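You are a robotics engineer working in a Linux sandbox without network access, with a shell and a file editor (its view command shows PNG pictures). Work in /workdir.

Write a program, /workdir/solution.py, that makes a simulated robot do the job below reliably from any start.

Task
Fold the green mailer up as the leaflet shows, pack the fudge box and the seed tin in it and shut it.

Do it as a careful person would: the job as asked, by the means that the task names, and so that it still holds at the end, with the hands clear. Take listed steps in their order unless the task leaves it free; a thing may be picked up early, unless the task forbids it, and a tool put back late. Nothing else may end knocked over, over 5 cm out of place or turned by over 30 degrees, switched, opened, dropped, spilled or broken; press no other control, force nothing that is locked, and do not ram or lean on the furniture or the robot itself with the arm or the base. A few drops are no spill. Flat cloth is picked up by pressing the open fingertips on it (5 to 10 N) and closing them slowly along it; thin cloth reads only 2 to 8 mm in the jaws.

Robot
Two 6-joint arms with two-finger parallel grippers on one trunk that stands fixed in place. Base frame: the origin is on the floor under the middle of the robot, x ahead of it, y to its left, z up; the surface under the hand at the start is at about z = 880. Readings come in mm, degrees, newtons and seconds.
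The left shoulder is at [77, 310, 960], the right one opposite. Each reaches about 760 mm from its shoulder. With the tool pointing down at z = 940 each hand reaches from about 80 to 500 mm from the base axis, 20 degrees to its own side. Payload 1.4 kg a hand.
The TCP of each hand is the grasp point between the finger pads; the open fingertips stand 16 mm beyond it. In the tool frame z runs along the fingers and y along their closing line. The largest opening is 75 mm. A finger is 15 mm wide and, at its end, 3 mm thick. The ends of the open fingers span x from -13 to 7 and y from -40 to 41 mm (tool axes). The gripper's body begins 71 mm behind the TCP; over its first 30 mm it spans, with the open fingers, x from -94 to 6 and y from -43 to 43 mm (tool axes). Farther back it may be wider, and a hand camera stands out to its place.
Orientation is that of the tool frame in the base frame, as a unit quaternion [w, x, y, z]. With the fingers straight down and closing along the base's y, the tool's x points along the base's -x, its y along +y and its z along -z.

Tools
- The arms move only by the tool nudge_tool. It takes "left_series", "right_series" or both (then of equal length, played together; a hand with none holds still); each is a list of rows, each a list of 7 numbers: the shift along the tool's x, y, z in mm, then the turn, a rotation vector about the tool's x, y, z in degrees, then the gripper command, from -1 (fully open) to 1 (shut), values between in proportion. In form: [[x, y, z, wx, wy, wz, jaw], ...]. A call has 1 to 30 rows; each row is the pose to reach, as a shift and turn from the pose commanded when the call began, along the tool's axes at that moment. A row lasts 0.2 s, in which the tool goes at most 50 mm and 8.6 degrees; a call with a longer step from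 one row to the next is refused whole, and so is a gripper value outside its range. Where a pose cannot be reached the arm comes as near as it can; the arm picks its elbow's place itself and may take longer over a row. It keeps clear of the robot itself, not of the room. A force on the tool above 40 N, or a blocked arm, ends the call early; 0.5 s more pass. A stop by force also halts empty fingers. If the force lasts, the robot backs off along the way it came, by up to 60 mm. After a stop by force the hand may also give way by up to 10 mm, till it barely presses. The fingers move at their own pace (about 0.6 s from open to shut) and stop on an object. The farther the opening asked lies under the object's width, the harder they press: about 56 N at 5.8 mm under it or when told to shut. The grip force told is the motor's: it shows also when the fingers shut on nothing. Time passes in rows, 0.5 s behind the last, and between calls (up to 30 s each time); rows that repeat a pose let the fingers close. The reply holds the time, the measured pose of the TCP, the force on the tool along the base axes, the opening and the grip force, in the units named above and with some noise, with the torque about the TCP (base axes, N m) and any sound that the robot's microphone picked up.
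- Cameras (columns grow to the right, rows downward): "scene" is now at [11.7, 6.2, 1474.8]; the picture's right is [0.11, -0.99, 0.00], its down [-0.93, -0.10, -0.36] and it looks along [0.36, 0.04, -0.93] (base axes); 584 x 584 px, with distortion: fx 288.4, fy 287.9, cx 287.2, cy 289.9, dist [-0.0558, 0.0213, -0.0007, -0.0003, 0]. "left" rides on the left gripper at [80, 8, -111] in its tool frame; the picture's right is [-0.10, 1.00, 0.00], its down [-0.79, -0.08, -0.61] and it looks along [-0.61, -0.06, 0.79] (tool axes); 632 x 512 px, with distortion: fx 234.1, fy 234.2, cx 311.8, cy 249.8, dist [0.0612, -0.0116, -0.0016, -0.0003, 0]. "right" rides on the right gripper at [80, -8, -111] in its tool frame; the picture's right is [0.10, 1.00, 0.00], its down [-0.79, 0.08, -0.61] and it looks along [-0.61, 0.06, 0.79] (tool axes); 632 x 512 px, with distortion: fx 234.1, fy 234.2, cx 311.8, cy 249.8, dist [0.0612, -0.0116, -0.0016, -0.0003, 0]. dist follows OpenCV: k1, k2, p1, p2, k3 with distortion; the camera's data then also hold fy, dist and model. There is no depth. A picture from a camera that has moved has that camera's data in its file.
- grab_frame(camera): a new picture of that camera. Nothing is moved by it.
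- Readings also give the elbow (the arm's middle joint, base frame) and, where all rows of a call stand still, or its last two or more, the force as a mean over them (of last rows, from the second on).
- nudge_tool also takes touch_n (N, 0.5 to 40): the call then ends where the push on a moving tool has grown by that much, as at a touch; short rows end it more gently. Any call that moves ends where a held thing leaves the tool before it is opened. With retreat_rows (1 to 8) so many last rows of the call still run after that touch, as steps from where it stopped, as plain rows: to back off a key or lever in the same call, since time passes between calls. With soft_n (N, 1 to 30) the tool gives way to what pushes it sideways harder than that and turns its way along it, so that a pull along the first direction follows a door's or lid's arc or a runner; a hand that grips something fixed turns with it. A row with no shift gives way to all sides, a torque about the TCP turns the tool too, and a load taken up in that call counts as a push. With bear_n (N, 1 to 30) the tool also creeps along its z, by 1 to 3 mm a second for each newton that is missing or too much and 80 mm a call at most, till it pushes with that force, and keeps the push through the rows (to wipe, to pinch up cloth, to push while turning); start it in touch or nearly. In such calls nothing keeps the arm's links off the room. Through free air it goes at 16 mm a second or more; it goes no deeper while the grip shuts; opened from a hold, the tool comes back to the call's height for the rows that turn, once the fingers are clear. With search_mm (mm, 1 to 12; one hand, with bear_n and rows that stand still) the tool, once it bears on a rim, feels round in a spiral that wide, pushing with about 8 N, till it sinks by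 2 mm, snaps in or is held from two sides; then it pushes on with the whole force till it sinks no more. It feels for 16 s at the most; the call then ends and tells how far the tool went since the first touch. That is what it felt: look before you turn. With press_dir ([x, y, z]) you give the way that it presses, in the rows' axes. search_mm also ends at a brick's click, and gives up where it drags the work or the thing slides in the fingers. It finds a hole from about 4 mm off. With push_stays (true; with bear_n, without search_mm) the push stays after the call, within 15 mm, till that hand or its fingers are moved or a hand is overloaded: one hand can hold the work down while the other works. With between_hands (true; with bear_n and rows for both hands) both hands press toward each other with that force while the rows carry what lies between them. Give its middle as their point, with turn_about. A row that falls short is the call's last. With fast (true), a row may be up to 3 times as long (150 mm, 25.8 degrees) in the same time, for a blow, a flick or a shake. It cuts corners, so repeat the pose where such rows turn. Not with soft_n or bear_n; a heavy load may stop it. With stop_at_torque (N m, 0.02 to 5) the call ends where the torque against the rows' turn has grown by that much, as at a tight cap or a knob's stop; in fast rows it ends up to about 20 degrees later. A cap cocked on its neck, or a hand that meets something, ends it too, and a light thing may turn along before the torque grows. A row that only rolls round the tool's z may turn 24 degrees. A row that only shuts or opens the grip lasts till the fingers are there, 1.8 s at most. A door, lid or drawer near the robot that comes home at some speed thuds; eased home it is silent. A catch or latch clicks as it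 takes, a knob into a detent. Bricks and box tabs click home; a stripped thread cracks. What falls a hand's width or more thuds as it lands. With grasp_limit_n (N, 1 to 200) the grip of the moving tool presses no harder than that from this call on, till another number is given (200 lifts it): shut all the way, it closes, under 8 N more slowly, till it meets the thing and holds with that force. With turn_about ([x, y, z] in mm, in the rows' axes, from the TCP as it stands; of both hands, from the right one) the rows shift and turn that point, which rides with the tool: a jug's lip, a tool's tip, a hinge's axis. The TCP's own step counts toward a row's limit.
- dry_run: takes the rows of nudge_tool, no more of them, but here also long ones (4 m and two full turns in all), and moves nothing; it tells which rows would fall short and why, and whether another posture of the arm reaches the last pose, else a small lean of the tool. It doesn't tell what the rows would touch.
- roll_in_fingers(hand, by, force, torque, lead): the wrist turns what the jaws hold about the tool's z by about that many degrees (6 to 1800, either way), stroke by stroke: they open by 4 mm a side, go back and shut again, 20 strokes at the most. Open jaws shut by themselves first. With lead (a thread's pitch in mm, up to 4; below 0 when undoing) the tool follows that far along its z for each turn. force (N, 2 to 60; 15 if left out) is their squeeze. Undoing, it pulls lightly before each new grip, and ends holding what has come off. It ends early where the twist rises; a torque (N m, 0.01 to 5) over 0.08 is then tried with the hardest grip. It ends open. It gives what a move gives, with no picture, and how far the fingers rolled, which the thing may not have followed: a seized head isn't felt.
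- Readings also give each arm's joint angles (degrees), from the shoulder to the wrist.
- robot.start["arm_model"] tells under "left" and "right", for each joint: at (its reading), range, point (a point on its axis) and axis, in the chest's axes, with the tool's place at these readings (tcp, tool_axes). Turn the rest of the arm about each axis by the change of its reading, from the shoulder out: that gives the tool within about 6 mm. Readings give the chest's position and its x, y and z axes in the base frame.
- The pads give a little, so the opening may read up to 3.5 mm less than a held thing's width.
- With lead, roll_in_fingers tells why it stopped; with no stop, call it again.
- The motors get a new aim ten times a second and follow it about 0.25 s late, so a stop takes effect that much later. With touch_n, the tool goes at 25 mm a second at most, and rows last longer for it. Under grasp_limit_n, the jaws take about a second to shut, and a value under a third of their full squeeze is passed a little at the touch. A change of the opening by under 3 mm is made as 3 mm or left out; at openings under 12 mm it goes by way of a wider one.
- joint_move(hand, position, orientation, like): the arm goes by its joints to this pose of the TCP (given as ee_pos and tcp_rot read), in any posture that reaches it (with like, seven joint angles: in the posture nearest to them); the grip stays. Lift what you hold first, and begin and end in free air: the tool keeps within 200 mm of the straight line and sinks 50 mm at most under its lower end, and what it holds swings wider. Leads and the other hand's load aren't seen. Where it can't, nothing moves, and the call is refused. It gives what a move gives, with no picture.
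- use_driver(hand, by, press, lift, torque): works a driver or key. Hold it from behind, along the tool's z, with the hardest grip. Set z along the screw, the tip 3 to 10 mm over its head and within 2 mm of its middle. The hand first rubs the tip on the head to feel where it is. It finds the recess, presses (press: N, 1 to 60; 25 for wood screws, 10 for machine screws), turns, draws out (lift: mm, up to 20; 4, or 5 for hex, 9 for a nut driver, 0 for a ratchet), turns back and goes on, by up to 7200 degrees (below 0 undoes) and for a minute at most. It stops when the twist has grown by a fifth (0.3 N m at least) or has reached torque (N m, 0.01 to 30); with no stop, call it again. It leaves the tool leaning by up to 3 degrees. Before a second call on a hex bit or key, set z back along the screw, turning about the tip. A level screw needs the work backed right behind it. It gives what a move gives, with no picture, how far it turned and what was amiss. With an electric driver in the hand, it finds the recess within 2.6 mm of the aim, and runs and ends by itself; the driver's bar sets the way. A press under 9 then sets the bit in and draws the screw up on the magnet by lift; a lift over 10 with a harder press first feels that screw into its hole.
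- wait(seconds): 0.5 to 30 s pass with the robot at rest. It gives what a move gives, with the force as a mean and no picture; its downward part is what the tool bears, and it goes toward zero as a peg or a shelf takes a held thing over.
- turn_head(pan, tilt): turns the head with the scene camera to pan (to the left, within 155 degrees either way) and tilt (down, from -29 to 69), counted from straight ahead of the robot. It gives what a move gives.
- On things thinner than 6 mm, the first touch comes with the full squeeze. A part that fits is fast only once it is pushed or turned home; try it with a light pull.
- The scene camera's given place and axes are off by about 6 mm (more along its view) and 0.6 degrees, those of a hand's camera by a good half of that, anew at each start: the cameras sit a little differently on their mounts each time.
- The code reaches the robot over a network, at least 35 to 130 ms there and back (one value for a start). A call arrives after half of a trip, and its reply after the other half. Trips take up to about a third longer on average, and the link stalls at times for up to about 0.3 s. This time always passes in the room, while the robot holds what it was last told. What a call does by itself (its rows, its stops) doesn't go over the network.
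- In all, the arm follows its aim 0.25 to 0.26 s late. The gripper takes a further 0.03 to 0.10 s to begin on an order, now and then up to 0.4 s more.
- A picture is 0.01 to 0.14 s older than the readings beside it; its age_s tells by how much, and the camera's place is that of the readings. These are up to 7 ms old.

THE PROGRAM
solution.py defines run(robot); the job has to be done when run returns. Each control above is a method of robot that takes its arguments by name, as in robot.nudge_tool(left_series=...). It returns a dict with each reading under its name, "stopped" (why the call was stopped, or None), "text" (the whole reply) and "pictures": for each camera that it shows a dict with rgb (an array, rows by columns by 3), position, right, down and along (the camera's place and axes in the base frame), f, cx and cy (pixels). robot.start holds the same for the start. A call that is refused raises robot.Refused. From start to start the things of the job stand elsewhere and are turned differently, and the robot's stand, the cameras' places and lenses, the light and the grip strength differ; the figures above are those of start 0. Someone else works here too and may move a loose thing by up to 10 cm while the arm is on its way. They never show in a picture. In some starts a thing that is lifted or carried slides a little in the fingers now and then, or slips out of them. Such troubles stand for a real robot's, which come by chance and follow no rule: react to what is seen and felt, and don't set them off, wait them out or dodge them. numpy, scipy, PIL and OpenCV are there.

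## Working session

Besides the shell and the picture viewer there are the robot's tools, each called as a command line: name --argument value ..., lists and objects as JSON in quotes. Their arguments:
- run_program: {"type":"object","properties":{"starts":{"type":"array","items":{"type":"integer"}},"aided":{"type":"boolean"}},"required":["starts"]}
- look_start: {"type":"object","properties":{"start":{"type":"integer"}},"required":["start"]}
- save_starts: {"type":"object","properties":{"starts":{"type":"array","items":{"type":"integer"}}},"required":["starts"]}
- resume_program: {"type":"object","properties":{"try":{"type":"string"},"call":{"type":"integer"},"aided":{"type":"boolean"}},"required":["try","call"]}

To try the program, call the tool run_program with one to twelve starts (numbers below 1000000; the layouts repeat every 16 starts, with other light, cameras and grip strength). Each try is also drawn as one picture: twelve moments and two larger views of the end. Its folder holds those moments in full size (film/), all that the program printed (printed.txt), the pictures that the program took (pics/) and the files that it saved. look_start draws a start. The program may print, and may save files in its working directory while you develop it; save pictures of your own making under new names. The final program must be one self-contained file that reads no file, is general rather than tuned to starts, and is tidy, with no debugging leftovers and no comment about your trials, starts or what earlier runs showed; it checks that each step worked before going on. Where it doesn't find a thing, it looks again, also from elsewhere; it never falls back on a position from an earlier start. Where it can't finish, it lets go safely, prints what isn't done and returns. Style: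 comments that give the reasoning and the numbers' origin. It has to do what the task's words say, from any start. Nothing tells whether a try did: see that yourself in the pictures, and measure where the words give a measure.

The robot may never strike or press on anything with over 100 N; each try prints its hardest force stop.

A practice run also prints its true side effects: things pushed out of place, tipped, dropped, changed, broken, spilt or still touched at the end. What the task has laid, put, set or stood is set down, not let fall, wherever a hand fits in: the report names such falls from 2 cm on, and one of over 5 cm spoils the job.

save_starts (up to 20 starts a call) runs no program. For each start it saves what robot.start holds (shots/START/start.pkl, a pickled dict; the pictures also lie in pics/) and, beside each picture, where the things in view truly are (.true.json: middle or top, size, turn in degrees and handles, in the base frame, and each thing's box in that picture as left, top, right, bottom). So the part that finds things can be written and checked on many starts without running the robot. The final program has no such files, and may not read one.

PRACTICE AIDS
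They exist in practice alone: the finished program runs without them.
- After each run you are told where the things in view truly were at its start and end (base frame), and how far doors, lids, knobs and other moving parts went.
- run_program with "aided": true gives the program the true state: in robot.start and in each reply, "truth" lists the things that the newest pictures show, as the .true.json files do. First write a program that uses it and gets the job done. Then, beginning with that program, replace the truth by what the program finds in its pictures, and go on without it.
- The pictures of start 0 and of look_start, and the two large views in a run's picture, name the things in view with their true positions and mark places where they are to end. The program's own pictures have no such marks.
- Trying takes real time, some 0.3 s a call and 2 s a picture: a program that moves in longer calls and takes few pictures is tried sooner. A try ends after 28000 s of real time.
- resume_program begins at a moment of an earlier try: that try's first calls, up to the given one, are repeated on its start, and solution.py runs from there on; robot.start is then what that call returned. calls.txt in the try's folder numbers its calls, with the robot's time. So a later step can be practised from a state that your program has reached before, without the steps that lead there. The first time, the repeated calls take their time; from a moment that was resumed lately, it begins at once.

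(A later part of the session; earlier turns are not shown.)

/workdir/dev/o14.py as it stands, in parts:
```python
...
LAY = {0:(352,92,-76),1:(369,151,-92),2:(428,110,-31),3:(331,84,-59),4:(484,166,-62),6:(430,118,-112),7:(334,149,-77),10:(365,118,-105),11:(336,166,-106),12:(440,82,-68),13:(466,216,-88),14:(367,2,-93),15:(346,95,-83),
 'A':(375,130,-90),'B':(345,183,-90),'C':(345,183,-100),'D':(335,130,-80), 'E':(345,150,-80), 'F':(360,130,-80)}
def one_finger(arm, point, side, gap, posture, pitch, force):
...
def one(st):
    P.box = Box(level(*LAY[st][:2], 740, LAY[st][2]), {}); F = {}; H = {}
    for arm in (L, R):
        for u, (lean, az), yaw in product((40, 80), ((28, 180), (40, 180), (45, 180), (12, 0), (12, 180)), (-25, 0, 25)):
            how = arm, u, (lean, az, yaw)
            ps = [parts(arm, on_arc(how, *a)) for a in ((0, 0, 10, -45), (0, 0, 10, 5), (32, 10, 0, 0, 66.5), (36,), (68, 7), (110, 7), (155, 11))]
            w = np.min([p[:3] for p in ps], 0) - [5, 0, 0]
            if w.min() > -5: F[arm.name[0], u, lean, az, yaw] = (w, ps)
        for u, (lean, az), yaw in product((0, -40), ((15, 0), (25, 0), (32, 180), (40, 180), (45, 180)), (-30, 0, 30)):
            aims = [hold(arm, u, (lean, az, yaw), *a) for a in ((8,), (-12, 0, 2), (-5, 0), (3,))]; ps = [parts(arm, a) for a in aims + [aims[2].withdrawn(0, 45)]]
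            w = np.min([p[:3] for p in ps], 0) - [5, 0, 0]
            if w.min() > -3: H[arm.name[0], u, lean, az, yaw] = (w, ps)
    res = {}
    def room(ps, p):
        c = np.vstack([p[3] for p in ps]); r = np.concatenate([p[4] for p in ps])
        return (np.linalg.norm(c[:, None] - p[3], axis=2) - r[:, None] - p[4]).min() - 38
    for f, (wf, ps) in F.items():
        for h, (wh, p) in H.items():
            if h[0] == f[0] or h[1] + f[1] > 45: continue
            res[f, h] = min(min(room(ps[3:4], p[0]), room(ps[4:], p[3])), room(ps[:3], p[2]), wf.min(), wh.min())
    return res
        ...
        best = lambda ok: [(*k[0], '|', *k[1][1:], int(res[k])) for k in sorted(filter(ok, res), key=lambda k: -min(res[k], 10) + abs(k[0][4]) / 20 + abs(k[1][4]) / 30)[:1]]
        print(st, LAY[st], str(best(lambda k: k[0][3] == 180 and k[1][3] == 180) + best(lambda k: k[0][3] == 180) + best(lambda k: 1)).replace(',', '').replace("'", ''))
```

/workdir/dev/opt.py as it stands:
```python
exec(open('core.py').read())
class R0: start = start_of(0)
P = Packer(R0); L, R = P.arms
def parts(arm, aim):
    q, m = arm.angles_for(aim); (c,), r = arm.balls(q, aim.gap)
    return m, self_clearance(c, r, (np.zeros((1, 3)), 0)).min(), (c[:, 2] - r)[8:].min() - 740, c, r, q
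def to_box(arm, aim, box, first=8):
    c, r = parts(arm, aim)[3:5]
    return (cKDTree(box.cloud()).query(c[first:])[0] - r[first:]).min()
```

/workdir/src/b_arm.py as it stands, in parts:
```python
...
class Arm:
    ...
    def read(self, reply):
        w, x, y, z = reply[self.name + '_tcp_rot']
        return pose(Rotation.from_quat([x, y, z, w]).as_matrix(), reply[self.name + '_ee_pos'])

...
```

run_program --starts '[5,0,11,4]' --aided true

```text
start 5: the program ran to its end; ended at 243 s after 165 calls; force stops 0; side effects: none; picture: runs/058_start5/film.png
truly, at the start (base frame, mm): green mailer middle [310.0, 138.0, 741.0], turned -79.0 degrees; fudge box middle [300.0, -295.0, 759.0], turned 153.0 degrees; green mailer inside top [314.0, 138.0, 743.0], turned -79.0 degrees; seed tin middle [350.0, -209.0, 758.0], turned 146.0 degrees; coffee bean beaker middle [390.0, -650.0, 920.0], turned 90.0 degrees; sponge middle [535.0, -555.0, 896.0]; green mailer back wall middle [407.0, 157.0, 741.0], turned to -0.0 degrees (shut 90.0, open 0.0); green mailer right outer wall middle [338.0, -1.0, 741.0], turned to 0.0 degrees (shut 90.0, open 0.0); green mailer front wall middle [213.0, 118.0, 741.0], turned to 0.0 degrees (shut 90.0, open 0.0); green mailer right back ear middle [433.0, 25.0, 741.0], turned to 0.0 degrees (shut 90.0, open 0.0); green mailer right wall top middle [345.0, -36.0, 741.0], turned to 0.0 degrees (shut 90.0, open 0.0); green mailer right front ear middle [241.0, -14.0, 741.0], turned to -0.0 degrees (shut 90.0, open 0.0); green mailer left outer wall middle [282.0, 276.0, 741.0], turned to 0.0 degrees (shut 90.0, open 0.0); green mailer right inner wall middle [352.0, -70.0, 741.0], turned to 0.0 degrees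 (shut 90.0, open 0.0); green mailer left back ear middle [379.0, 289.0, 741.0], turned to 0.0 degrees (shut 90.0, open 0.0); green mailer lid middle [503.0, 177.0, 741.0], turned to 0.0 degrees (shut 90.0, open 0.0)
truly, at the end (base frame, mm): green mailer middle [359.0, 122.0, 742.0], turned -93.0 degrees; fudge box middle [300.0, -296.0, 759.0], turned 153.0 degrees; green mailer inside top [363.0, 122.0, 743.0], turned -93.0 degrees; seed tin middle [350.0, -209.0, 758.0], turned 146.0 degrees; green mailer left front ear middle [291.0, 260.0, 772.0], turned to -7.6 degrees (shut 90.0, open 0.0); green mailer right inner wall middle [350.0, -90.0, 742.0], turned to 0.3 degrees (shut 90.0, open 0.0); green mailer left inner wall middle [368.0, 334.0, 742.0], turned to -0.0 degrees (shut 90.0, open 0.0); green mailer right wall top middle [351.0, -54.0, 742.0], turned to -0.4 degrees (shut 90.0, open 0.0); green mailer left wall top middle [367.0, 299.0, 742.0], turned to -0.0 degrees (shut 90.0, open 0.0); green mailer right outer wall middle [353.0, -18.0, 742.0], turned to 0.0 degrees (shut 90.0, open 0.0); green mailer left outer wall middle [365.0, 263.0, 742.0], turned to 0.0 degrees (shut 90.0, open 0.0); green mailer right back ear middle [450.0, -17.0, 746.0], turned to 1.2 degrees (shut 90.0, open 0.0); green mailer right front ear middle [279.0, -9.0, 772.0], turned to -6.9 degrees (shut 90.0, open 0.0); green mailer left back ear middle [462.0, 253.0, 745.0], turned to 0.0 degrees (shut 90.0, open 0.0); green mailer right lid wing middle [551.0, -7.0, 756.0], turned to 0.0 degrees (shut 90.0, open 0.0); gift board middle [325.0, -252.0, 744.0], turned 150.0 degrees
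truly, parts that move: green mailer back wall turns from 90 (shut) to 0 (open) degrees: -0 at the start, -0 to 29.8 on the way, 7 at the end; green mailer right outer wall turns from 90 (shut) to 0 (open) degrees: 0 at the start, 0 to 4.2 on the way, 0 at the end; green mailer front wall turns from 90 (shut) to 0 (open) degrees: 0 at the start, 0 to 144.1 on the way, 82.6 at the end; green mailer right back ear turns from 90 (shut) to 0 (open) degrees: 0 at the start, 0 to 3.4 on the way, 1.2 at the end; green mailer right wall top turns from 90 (shut) to 0 (open) degrees: 0 at the start, -0.4 to 0.5 on the way, -0.4 at the end; green mailer right front ear turns from 90 (shut) to 0 (open) degrees: -0 at the start, -20.9 to -0 on the way, -6.9 at the end; green mailer left outer wall turns from 90 (shut) to 0 (open) degrees: 0 at the start, 0 to 2.9 on the way, 0 at the end; green mailer right inner wall turns from 90 (shut) to 0 (open) degrees: 0 at the start, 0 to 0.5 on the way, 0.3 at the end

start 0: the program ran to its end; ended at 159 s after 103 calls; force stops 1, the hardest at 44 N; side effects: none; picture: runs/058_start0/film.png
truly, at the start (base frame, mm): green mailer middle [352.0, 92.0, 741.0], turned -76.0 degrees; fudge box middle [465.0, -228.0, 759.0], turned 94.0 degrees; green mailer inside top [356.0, 93.0, 743.0], turned -76.0 degrees; seed tin middle [565.0, -226.0, 758.0], turned 87.0 degrees; coffee bean beaker middle [390.0, -600.0, 920.0], turned 90.0 degrees; sponge middle [535.0, -505.0, 896.0]; green mailer left inner wall middle [299.0, 298.0, 741.0], turned to 0.0 degrees (shut 90.0, open 0.0); green mailer left wall top middle [308.0, 263.0, 741.0], turned to 0.0 degrees (shut 90.0, open 0.0); green mailer left outer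 wall middle [317.0, 229.0, 741.0], turned to 0.0 degrees (shut 90.0, open 0.0); green mailer left back ear middle [413.0, 247.0, 741.0], turned to 0.0 degrees (shut 90.0, open 0.0); green mailer left front ear middle [224.0, 198.0, 741.0], turned to -0.0 degrees (shut 90.0, open 0.0); green mailer left lid wing middle [513.0, 259.0, 741.0], turned to 0.0 degrees (shut 90.0, open 0.0); gift board middle [515.0, -227.0, 744.0], turned 91.0 degrees
truly, at the end (base frame, mm): green mailer middle [355.0, 94.0, 742.0], turned -75.0 degrees; fudge box middle [465.0, -228.0, 759.0], turned 94.0 degrees; green mailer inside top [359.0, 95.0, 743.0], turned -75.0 degrees; seed tin middle [565.0, -226.0, 758.0], turned 87.0 degrees; green mailer left inner wall middle [302.0, 299.0, 742.0], turned to -0.0 degrees (shut 90.0, open 0.0); green mailer left wall top middle [311.0, 265.0, 742.0], turned to -0.0 degrees (shut 90.0, open 0.0); green mailer right inner wall middle [409.0, -112.0, 742.0], turned to -0.0 degrees (shut 90.0, open 0.0); green mailer left outer wall middle [320.0, 230.0, 742.0], turned to 0.0 degrees (shut 90.0, open 0.0); green mailer right wall top middle [400.0, -78.0, 742.0], turned to -0.0 degrees (shut 90.0, open 0.0); green mailer right outer wall middle [391.0, -43.0, 742.0], turned to 0.0 degrees (shut 90.0, open 0.0); green mailer left back ear middle [416.0, 249.0, 742.0], turned to 0.0 degrees (shut 90.0, open 0.0); green mailer right front ear middle [295.0, -62.0, 742.0], turned to 0.0 degrees (shut 90.0, open 0.0); green mailer left front ear middle [227.0, 199.0, 742.0], turned to 0.0 degrees (shut 90.0, open 0.0); green mailer right back ear middle [484.0, -12.0, 742.0], turned to 0.0 degrees (shut 90.0, open 0.0); gift board middle [515.0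, -227.0, 744.0], turned 91.0 degrees; green mailer left lid wing middle [516.0, 261.0, 742.0], turned to 0.0 degrees (shut 90.0, open 0.0)
truly, parts that move: green mailer left inner wall turns from 90 (shut) to 0 (open) degrees: 0 at the start, 0 to 0 on the way, -0 at the end; green mailer left wall top turns from 90 (shut) to 0 (open) degrees: 0 at the start, 0 to 0 on the way, -0 at the end; green mailer left outer wall turns from 90 (shut) to 0 (open) degrees: 0 at the start, 0 to 0 on the way, 0 at the end; green mailer left back ear turns from 90 (shut) to 0 (open) degrees: 0 at the start, 0 to 0 on the way, 0 at the end; green mailer left front ear turns from 90 (shut) to 0 (open) degrees: -0 at the start, -0 to -0 on the way, 0 at the end; green mailer left lid wing turns from 90 (shut) to 0 (open) degrees: 0 at the start, 0 to 0 on the way, 0 at the end; green mailer right inner wall turns from 90 (shut) to 0 (open) degrees: 0 at the start, 0 to 0 on the way, -0 at the end; green mailer right front ear turns from 90 (shut) to 0 (open) degrees: -0 at the start, -0 to -0 on the way, 0 at the end
raise the front wall: stopped in row 8 (right hand): the force on the tool passed its limit at 44 N (the readings are from after the stop); the commanded pose is now the measured one

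start 11: the program ran to its end; ended at 116 s after 91 calls; force stops 1, the hardest at 40 N; side effects: none; picture: runs/058_start11/film.png
truly, at the start (base frame, mm): green mailer middle [336.0, 166.0, 741.0], turned -106.0 degrees; fudge box middle [569.0, -320.0, 759.0], turned -125.0 degrees; green mailer inside top [340.0, 165.0, 743.0], turned -106.0 degrees; seed tin middle [490.0, -259.0, 758.0], turned -132.0 degrees; green mailer left inner wall middle [394.0, 370.0, 741.0], turned to 0.0 degrees (shut 90.0, open 0.0); green mailer left wall top middle [384.0, 336.0, 741.0], turned to 0.0 degrees (shut 90.0, open 0.0); coffee bean beaker middle [390.0, -700.0, 920.0], turned 90.0 degrees; green mailer left front ear middle [279.0, 322.0, 741.0], turned to -0.0 degrees (shut 90.0, open 0.0); green mailer left outer wall middle [375.0, 302.0, 741.0], turned to 0.0 degrees (shut 90.0, open 0.0); sponge middle [535.0, -605.0, 896.0]; green mailer left back ear middle [467.0, 269.0, 741.0], turned to 0.0 degrees (shut 90.0, open 0.0); green mailer front wall middle [241.0, 193.0, 741.0], turned to 0.0 degrees (shut 90.0, open 0.0); gift board middle [530.0, -289.0, 744.0], turned -128.0 degrees; green mailer left lid wing middle [560.0, 229.0, 741.0], turned to 0.0 degrees (shut 90.0, open 0.0); green mailer back wall middle [432.0, 139.0, 741.0], turned to -0.0 degrees (shut 90.0, open 0.0)
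truly, at the end (base frame, mm): green mailer middle [317.0, 146.0, 742.0], turned -84.0 degrees; green mailer inside top [321.0, 146.0, 743.0], turned -84.0 degrees; seed tin middle [490.0, -259.0, 758.0], turned -132.0 degrees; green mailer right inner wall middle [338.0, -66.0, 742.0], turned to 0.0 degrees (shut 90.0, open 0.0); green mailer right wall top middle [334.0, -30.0, 742.0], turned to 0.0 degrees (shut 90.0, open 0.0); green mailer right outer wall middle [331.0, 5.0, 742.0], turned to 0.0 degrees (shut 90.0, open 0.0); green mailer left wall top middle [299.0, 322.0, 742.0], turned to 0.0 degrees (shut 90.0, open 0.0); green mailer right back ear middle [427.0, 21.0, 742.0], turned to 0.0 degrees (shut 90.0, open 0.0); green mailer left outer wall middle [303.0, 286.0, 742.0], turned to -0.0 degrees (shut 90.0, open 0.0); green mailer left front ear middle [206.0, 270.0, 742.0], turned to 0.0 degrees (shut 90.0, open 0.0); green mailer left inner wall middle [296.0, 357.0, 742.0], turned to 0.0 degrees (shut 90.0, open 0.0); green mailer right front ear middle [233.0, 2.0, 742.0], turned to 0.0 degrees (shut 90.0, open 0.0); green mailer left back ear middle [401.0, 289.0, 742.0], turned to 0.0 degrees (shut 90.0, open 0.0); green mailer front wall middle [218.0, 136.0, 742.0], turned to 0.0 degrees (shut 90.0, open 0.0); green mailer right lid wing middle [526.0, 44.0, 742.0], turned to 0.0 degrees (shut 90.0, open 0.0); green mailer back wall middle [415.0, 155.0, 742.0], turned to -0.0 degrees (shut 90.0, open 0.0)
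truly, parts that move: green mailer left inner wall turns from 90 (shut) to 0 (open) degrees: 0 at the start, 0 to 0 on the way, 0 at the end; green mailer left wall top turns from 90 (shut) to 0 (open) degrees: 0 at the start, 0 to 0 on the way, 0 at the end; green mailer left front ear turns from 90 (shut) to 0 (open) degrees: -0 at the start, -0 to -0 on the way, 0 at the end; green mailer left outer wall turns from 90 (shut) to 0 (open) degrees: 0 at the start, 0 to 0 on the way, -0 at the end; green mailer left back ear turns from 90 (shut) to 0 (open) degrees: 0 at the start, 0 to 0 on the way, 0 at the end; green mailer front wall turns from 90 (shut) to 0 (open) degrees: 0 at the start, 0 to 0 on the way, 0 at the end; green mailer left lid wing turns from 90 (shut) to 0 (open) degrees: 0 at the start, 0 to 0 on the way, 0 at the end; green mailer back wall turns from 90 (shut) to 0 (open) degrees: -0 at the start, -0 to -0 on the way, -0 at the end
raise the front wall: it is out of reach
raise the front wall: stopped in row 4 (right hand): the force on the tool passed its limit at 40 N (the readings are from after the stop); the commanded pose is now the measured one
raise the front wall: it is out of reach

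start 4: the program ran to its end; ended at 166 s after 105 calls; force stops 0; side effects: none; picture: runs/058_start4/film.png
truly, at the start (base frame, mm): green mailer middle [484.0, 166.0, 741.0], turned -62.0 degrees; fudge box middle [507.0, -293.0, 759.0], turned 24.0 degrees; green mailer inside top [487.0, 168.0, 743.0], turned -62.0 degrees; seed tin middle [543.0, -386.0, 758.0], turned 17.0 degrees; green mailer left inner wall middle [385.0, 353.0, 741.0], turned to 0.0 degrees (shut 90.0, open 0.0); green mailer left wall top middle [401.0, 322.0, 741.0], turned to 0.0 degrees (shut 90.0, open 0.0); coffee bean beaker middle [440.0, -700.0, 920.0], turned 90.0 degrees; green mailer left outer wall middle [418.0, 290.0, 741.0], turned to 0.0 degrees (shut 90.0, open 0.0); green mailer left back ear middle [507.0, 331.0, 741.0], turned to 0.0 degrees (shut 90.0, open 0.0); green mailer left front ear middle [335.0, 239.0, 741.0], turned to -0.0 degrees (shut 90.0, open 0.0); green mailer left lid wing middle [602.0, 365.0, 741.0], turned to 0.0 degrees (shut 90.0, open 0.0); sponge middle [585.0, -605.0, 896.0]; gift board middle [525.0, -340.0, 744.0], turned 21.0 degrees; green mailer back wall middle [572.0, 212.0, 741.0], turned to -0.0 degrees (shut 90.0, open 0.0); green mailer front wall middle [397.0, 120.0, 741.0], turned to 0.0 degrees (shut 90.0, open 0.0); green mailer lid middle [658.0, 257.0, 741.0], turned to 0.0 degrees (shut 90.0, open 0.0)
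truly, at the end (base frame, mm): green mailer middle [478.0, 169.0, 742.0], turned -62.0 degrees; fudge box middle [507.0, -293.0, 759.0], turned 24.0 degrees; green mailer inside top [481.0, 171.0, 743.0], turned -62.0 degrees; seed tin middle [543.0, -386.0, 758.0], turned 17.0 degrees; green mailer right inner wall middle [576.0, -19.0, 742.0], turned to -0.0 degrees (shut 90.0, open 0.0); green mailer right front ear middle [454.0, 4.0, 742.0], turned to 0.0 degrees (shut 90.0, open 0.0); green mailer right wall top middle [560.0, 12.0, 742.0], turned to -0.0 degrees (shut 90.0, open 0.0); green mailer right outer wall middle [543.0, 44.0, 742.0], turned to 0.0 degrees (shut 90.0, open 0.0); green mailer left wall top middle [396.0, 326.0, 742.0], turned to 0.0 degrees (shut 90.0, open 0.0); green mailer left outer wall middle [412.0, 294.0, 742.0], turned to -0.0 degrees (shut 90.0, open 0.0); green mailer left inner wall middle [379.0, 357.0, 742.0], turned to -0.0 degrees (shut 90.0, open 0.0); green mailer left back ear middle [502.0, 334.0, 742.0], turned to 0.0 degrees (shut 90.0, open 0.0); green mailer left front ear middle [329.0, 243.0, 742.0], turned to 0.0 degrees (shut 90.0, open 0.0); green mailer right back ear middle [627.0, 95.0, 742.0], turned to 0.0 degrees (shut 90.0, open 0.0); green mailer front wall middle [390.0, 123.0, 742.0], turned to 0.0 degrees (shut 90.0, open 0.0); green mailer left lid wing middle [597.0, 368.0, 742.0], turned to 0.0 degrees (shut 90.0, open 0.0)
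truly, parts that move: green mailer left inner wall turns from 90 (shut) to 0 (open) degrees: 0 at the start, 0 to 0 on the way, -0 at the end; green mailer left wall top turns from 90 (shut) to 0 (open) degrees: 0 at the start, 0 to 0 on the way, 0 at the end; green mailer left outer wall turns from 90 (shut) to 0 (open) degrees: 0 at the start, 0 to 0.1 on the way, -0 at the end; green mailer left back ear turns from 90 (shut) to 0 (open) degrees: 0 at the start, 0 to 0 on the way, 0 at the end; green mailer left front ear turns from 90 (shut) to 0 (open) degrees: -0 at the start, -0 to -0 on the way, 0 at the end; green mailer left lid wing turns from 90 (shut) to 0 (open) degrees: 0 at the start, 0 to 0 on the way, 0 at the end; green mailer back wall turns from 90 (shut) to 0 (open) degrees: -0 at the start, -0 to -0 on the way, -0 at the end; green mailer front wall turns from 90 (shut) to 0 (open) degrees: 0 at the start, 0 to 0 on the way, 0 at the end
```

```bash
cd /workdir; dev/lg runs/058_start5 | grep -v travel: | head -90
```

```text
runs/058_start5
CAL [0.3, 0.0, 0.3, 2.5, -0.0, -1.5, -0.3, 0.4, 0.2, 2.7, -0.0, -5.8, -0.7, -0.0, 0.1] [0.1, 0.1, 0.1, -0.1, -0.2, 0.8, 0.3, -0.4, -0.2, 0.5, -0.7, 0.8, -0.2, 0.1, 0.1] [ 1.1 -0.7 -0.6  0.   0.   0.4]
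== 0 raise the front wall from call 28 t=36
   look 33 approach moved[0.2 0.7 0.1] err[ 1.2 -0.   0.5] 5s
[34 46] feel_table:985<slide_blank l[-147 150 4] d[0 2 -2] F[0 -2 5] w0.0
[35 48] feel_table:985<slide_blank l[-147 150 3] d[0 2 -4] F[-5 -5 13] w0.0
[36 49] feel_table:985<slide_blank r[148 151 4] d[-1 1 -2] F[1 -6 3] w0.0
[37 50] feel_table:985<slide_blank r[146 150 3] d[1 2 -4] F[2 -6 5] w0.0
[38 51] slide_blank:1025<raise_front l[-113 136 4] d[-4 1 -1] F[-3 1 2] w0.0 r[112 135 4] d[5 2 -1] F[0 4 0] w0.0 M[310 138 742]-79
[39 54] slide_blank:1026<raise_front l[-109 131 7] d[-8 6 -3] F[-1 1 2] w0.0 r[108 132 7] d[9 5 -3] F[0 -10 3] w0.0 M[324 135 742]-78
[40 55] slide_blank:1028<raise_front l[-142 149 44] d[0 0 1] F[1 -1 -4] w0.0 r[140 150 47] d[2 -1 -2] F[0 -10 1] w0.0 M[327 136 742]-78
   look 43 slide_blank moved[-27.8 -24.4  -9.8] err[-0.6  0.1  0.2] FR=0/0 BA=1/-0 LI=-1/0 FL=-0/0 LFE=-3/-0 LBE=0/0 LOW=1/0 LWT=1/-0 LIW=-2/-0 LW=-1/-0 RFE=1/-0 RBE=0/0 ROW=1/-0 RWT=0/0 RIW=0/0 RW=-1/0 5s
   look 48 approach moved[ 1.4 -1.3 -0. ] err[ 0.8 -1.2  0.2] 6s
[49 64] raise_front:1119 l[34 82 1] d[6 4 5] F[-3 -2 27] w0.0
[50 65] feel_table:985<raise_front r[80 -104 12] d[0 1 -1] F[0 0 2] w75.0
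[51 66] feel_table:985<raise_front r[80 -105 9] d[0 1 -1] F[0 0 2] w75.0
[52 67] feel_table:985<raise_front r[80 -106 7] d[0 2 -2] F[5 0 10] w75.0
[53 68] raise_front:1122 r[80 -105 8] d[0 1 0] F[2 0 2] w75.0
[54 70] raise_front:1124 l[33 78 1] d[7 8 6] F[-4 2 26] w0.0 r[81 -89 7] d[-1 -5 -5] F[6 -8 16] w75.0
[55 74] raise_front:1126 r[82 -59 114] d[-2 -5 -2] F[0 -5 0] w75.0 M[336 138 775]-78/30 BA=30 ROW=3 FR=6 LOW=3
[56 77] raise_front:1128 r[82 -103 11] d[-2 1 -1] F[1 0 3] w75.0 M[327 136 745]-78/3 BA=3 ROW=1 FR=1 LOW=1
[57 78] raise_front:1130 r[82 -86 12] d[-2 -7 -2] F[2 -10 3] w75.0 M[327 136 747]-78/4
[58 80] raise_front:1131 l[39 66 6] d[1 -3 5] F[-1 1 19] w45.6 M[328 136 747]-78/4
[59 81] raise_front:1132 l[39 39 4] d[1 24 6] F[-1 1 19] w45.9 M[329 136 741]-77 BA=6 FR=13
[60 84] raise_front:1133 r[85 -67 47] d[-5 -17 -1] F[-1 -4 -4] w67.3 M[331 136 741]-76 FR=47
[61 90] raise_front:1135 l[38 54 4] d[2 9 4] F[0 -1 20] w45.9 r[74 -15 34] d[6 6 -2] F[1 -6 13] w22.9 M[332 136 741]-76 FR=144 RFE=-20 LFE=-20
[62 92] raise_front:1135 l[38 54 4] d[2 9 4] F[0 -2 20] w45.9 r[74 -15 33] d[6 6 -1] F[0 -6 12] w22.9
[63 94] raise_front:1138 r[80 -75 97] d[0 0 2] F[1 0 -4] w22.3 FR=83 RFE=-8 LFE=-8
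[64 96] raise_front:1140 l[39 63 56] d[1 0 2] F[0 1 -3] w45.9 M[328 144 749]-76/7
   look 69 step moved[-8.9  2.4  1.6] err[-0.5 -1.5 -0.2] TILT=7/0 FR=82/83 BA=8/7 LFE=0/-8 5s
== 1 raise the back wall from call 69 t=101
   look 73 approach moved[ 0.3 -0.3 -0.1] err[-0.2 -1.7 -0.3] TILT=7/0 LFE=0/-8 4s
[74 106] pinch:978<hold_front r[76 -74 45] d[-2 1 1] F[-2 1 1] w2.2 M[330 144 749]-77/6
[75 107] hold_front:1047<raise_back r[74 -67 34] d[1 -1 -2] F[4 -2 1] w2.2 M[357 133 744]-90/1 FR=86
[76 108] hold_front:1048<raise_back r[77 -69 29] d[-2 1 1] F[-1 1 12] w2.2 M[356 130 742]-90
   look 80 approach moved[ 0.6 -0.3 -0.5] err[ 0.6 -1.3 -0.5] TILT=0/0 FR=82/87 LFE=-3/-8 6s
[81 112] raise_back:1159 l[-177 213 8] d[-1 0 -2] F[1 -3 3] w0.0 r[79 -70 34] d[-1 0 0] F[-4 3 0] w2.2 M[356 129 751]-91/5 ROW=4 FR=81 RBE=3
[82 113] raise_back:1161 l[-130 213 5] d[2 0 1] F[-4 2 1] w0.0 M[357 128 751]-91/5
[83 114] raise_back:1162 l[-124 209 16] d[3 0 5] F[-1 0 -2] w0.0 r[77 -65 31] d[-2 -2 -1] F[4 -2 1] w2.2 M[361 127 748]-92/5 BA=11 ROW=1 FR=92 RBE=1 LW=3
[84 116] release:839<raise_back r[104 -69 88] d[0 0 0] F[-4 3 -1] w38.1 M[366 122 742]-95 FR=83
[86 121] raise_back:1174 r[56 -36 -2] d[-11 4 7] F[2 0 26] w0.0 M[367 122 741]-95
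[87 124] raise_back:1175 l[-100 107 138] d[0 1 1] F[-1 4 -2] w0.0 M[369 120 741]-97 BA=6 LW=21
[88 126] raise_back:1177 l[-107 192 73] d[0 0 -2] F[1 -4 2] w0.0 LI=-2
[89 127] raise_back:1179 r[46 -32 78] d[-1 0 2] F[-4 4 -1] w0.0 M[368 118 747]-97/5
[91 130] raise_back:1174 r[188 -35 0] d[-10 3 5] F[3 0 28] w0.0 M[368 118 742]-96
[92 137] raise_back:1175 l[-100 -36 101] d[0 3 3] F[1 0 1] w0.0
[93 138] raise_back:1175 l[-100 -36 101] d[0 3 4] F[0 1 1] w0.0
[94 141] raise_back:1177 l[-99 157 115] d[-1 0 -2] F[1 -4 1] w0.0
[95 142] raise_back:1179 r[178 -32 79] d[0 0 1] F[0 1 -2] w0.0 M[368 117 742]-96
[96 143] raise_back:1181 l[-167 125 163] d[0 2 2] F[0 0 -2] w0.0
   look 101 step moved[12.9 12.5 -5.9] err[ 0.7 -0.8 -0.4] BA=8/7 LI=-3/-2 LW=20/21 4s
   look 105 approach moved[-0.8 -0.9  0. ] err[-0.1 -1.7 -0.4] 4s
[106 154] pinch:978<hold_front r[81 -65 31] d[-1 0 -1] F[3 -2 2] w2.2 M[367 117 742]-97 FR=87
[107 155] hold_front:1047<raise_back r[76 -67 33] d[-1 -1 -1] F[3 -1 2] w2.2 M[360 128 743]-92/1
[108 156] hold_front:1048<raise_back r[78 -68 29] d[-3 0 1] F[1 -1 8] w2.2 M[359 127 741]-92
   look 112 approach moved[ 2.1  2.8 -1.9] err[-0.8 -1.2  0.1] 5s
[113 160] raise_back:1159 l[-178 212 7] d[0 1 -1] F[2 -5 3] w0.0 r[79 -72 33] d[-2 0 0] F[-3 2 2] w2.2 M[358 127 751]-91/5 ROW=4 FR=82 RBE=3
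[114 161] raise_back:1161 l[-128 213 5] d[0 0 1] F[-1 4 -2] w0.0 M[358 127 750]-91/4
[115 162] raise_back:1162 l[-123 209 18] d[2 0 3] F[-1 2 -3] w0.0 r[76 -66 31] d[-1 -2 -1] F[2 -2 1] w2.2 M[361 128 744]-92/2 BA=10 ROW=1 FR=88 RBE=1 LW=32
[116 164] release:839<raise_back r[102 -70 88] d[2 0 0] F[-2 1 -2] w38.1 M[365 125 742]-95 FR=83 LW=24
[118 168] raise_back:1174 r[55 -35 -2] d[-10 3 7] F[2 0 26] w0.0 M[365 125 741]-95
[119 171] raise_back:1175 l[-100 106 138] d[0 2 1] F[-1 6 -3] w0.0 BA=6 LW=32
[120 173] raise_back:1177 l[-108 192 73] d[1 0 -2] F[0 0 2] w0.0
[121 174] raise_back:1179 r[47 -30 80] d[-2 -2 -1] F[-3 3 -1] w0.0 M[365 122 748]-95/5
[123 178] raise_back:1174 r[187 -36 0] d[-9 4 5] F[4 1 28] w0.0 M[365 122 742]-95
[124 184] raise_back:1175 l[-100 -36 102] d[0 2 2] F[1 0 1] w0.0
[125 186] raise_back:1175 l[-100 -36 102] d[0 2 2] F[0 1 1] w0.0
[126 189] raise_back:1177 l[-100 156 115] d[0 1 -2] F[2 -5 1] w0.0
[127 190] raise_back:1179 r[180 -31 79] d[-2 -1 1] F[1 -2 -1] w0.0 M[364 121 742]-94
[128 191] raise_back:1181 l[-168 127 163] d[2 0 2] F[0 2 -3] w0.0
   look 133 step moved[ 7.1  6.  -2.6] err[ 0.4 -0.4 -0.5] BA=8/7 LI=-3/-2 LW=32/32 4s
   look 137 approach moved[-1.1 -1.2  0.1] err[-0.7 -1.6 -0.5] 5s
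[138 202] pinch:978<hold_front r[78 -66 30] d[0 0 0] F[1 0 1] w2.2 M[364 121 742]-95 FR=87
[139 202] hold_front:1047<raise_back r[75 -67 33] d[0 -1 -1] F[2 -2 1] w2.2 M[359 127 743]-92/2 FR=86
[140 203] hold_front:1048<raise_back r[77 -68 29] d[-2 0 1] F[2 0 4] w2.2 M[358 126 742]-92 FR=88
   look 144 approach moved[ 2.6  1.7 -1.7] err[-1.4 -1.4  0.3] 6s
[145 207] raise_back:1159 l[-178 213 7] d[0 0 -1] F[2 -4 2] w0.0 r[79 -71 33] d[-2 0 0] F[-2 1 0] w2.2 M[357 126 751]-91/5 ROW=4 FR=82 RBE=3
[146 208] raise_back:1161 l[-126 212 6] d[-2 1 0] F[-1 5 -2] w0.0
[147 210] raise_back:1162 l[-123 210 18] d[2 -1 2] F[0 0 -2] w0.0 r[76 -65 31] d[-1 -2 -1] F[3 -2 2] w2.2 M[359 128 743]-92/1 BA=10 ROW=1 FR=86 RBE=1 LW=42
[148 212] release:839<raise_back r[103 -68 88] d[0 -1 0] F[-3 3 -2] w38.1 M[359 126 742]-92 FR=83 LW=38
[150 216] raise_back:1174 r[56 -36 -3] d[-11 4 8] F[3 0 28] w0.0 M[360 126 741]-93
[151 219] raise_back:1175 l[-98 106 140] d[-2 2 -1] F[-1 4 -2] w0.0 BA=6
[152 221] raise_back:1177 l[-107 192 72] d[0 0 -1] F[-3 5 -2] w0.0
[153 222] raise_back:1179 r[44 -33 77] d[1 1 3] F[1 -1 -1] w0.0 M[360 124 748]-93/6
[155 226] raise_back:1174 r[187 -35 0] d[-9 3 5] F[2 0 27] w0.0 M[360 124 742]-93
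[156 232] raise_back:1175 l[-100 -36 101] d[0 2 3] F[1 -1 0] w0.0
[157 234] raise_back:1175 l[-100 -36 101] d[0 2 3] F[2 0 2] w0.0
[158 236] raise_back:1177 l[-100 156 116] d[0 2 -3] F[1 -5 2] w0.0
[159 238] raise_back:1179 r[179 -32 79] d[-1 0 1] F[0 0 -3] w0.0 M[359 122 742]-93
[160 239] raise_back:1181 l[-168 126 163] d[1 1 2] F[-1 2 -2] w0.0
```

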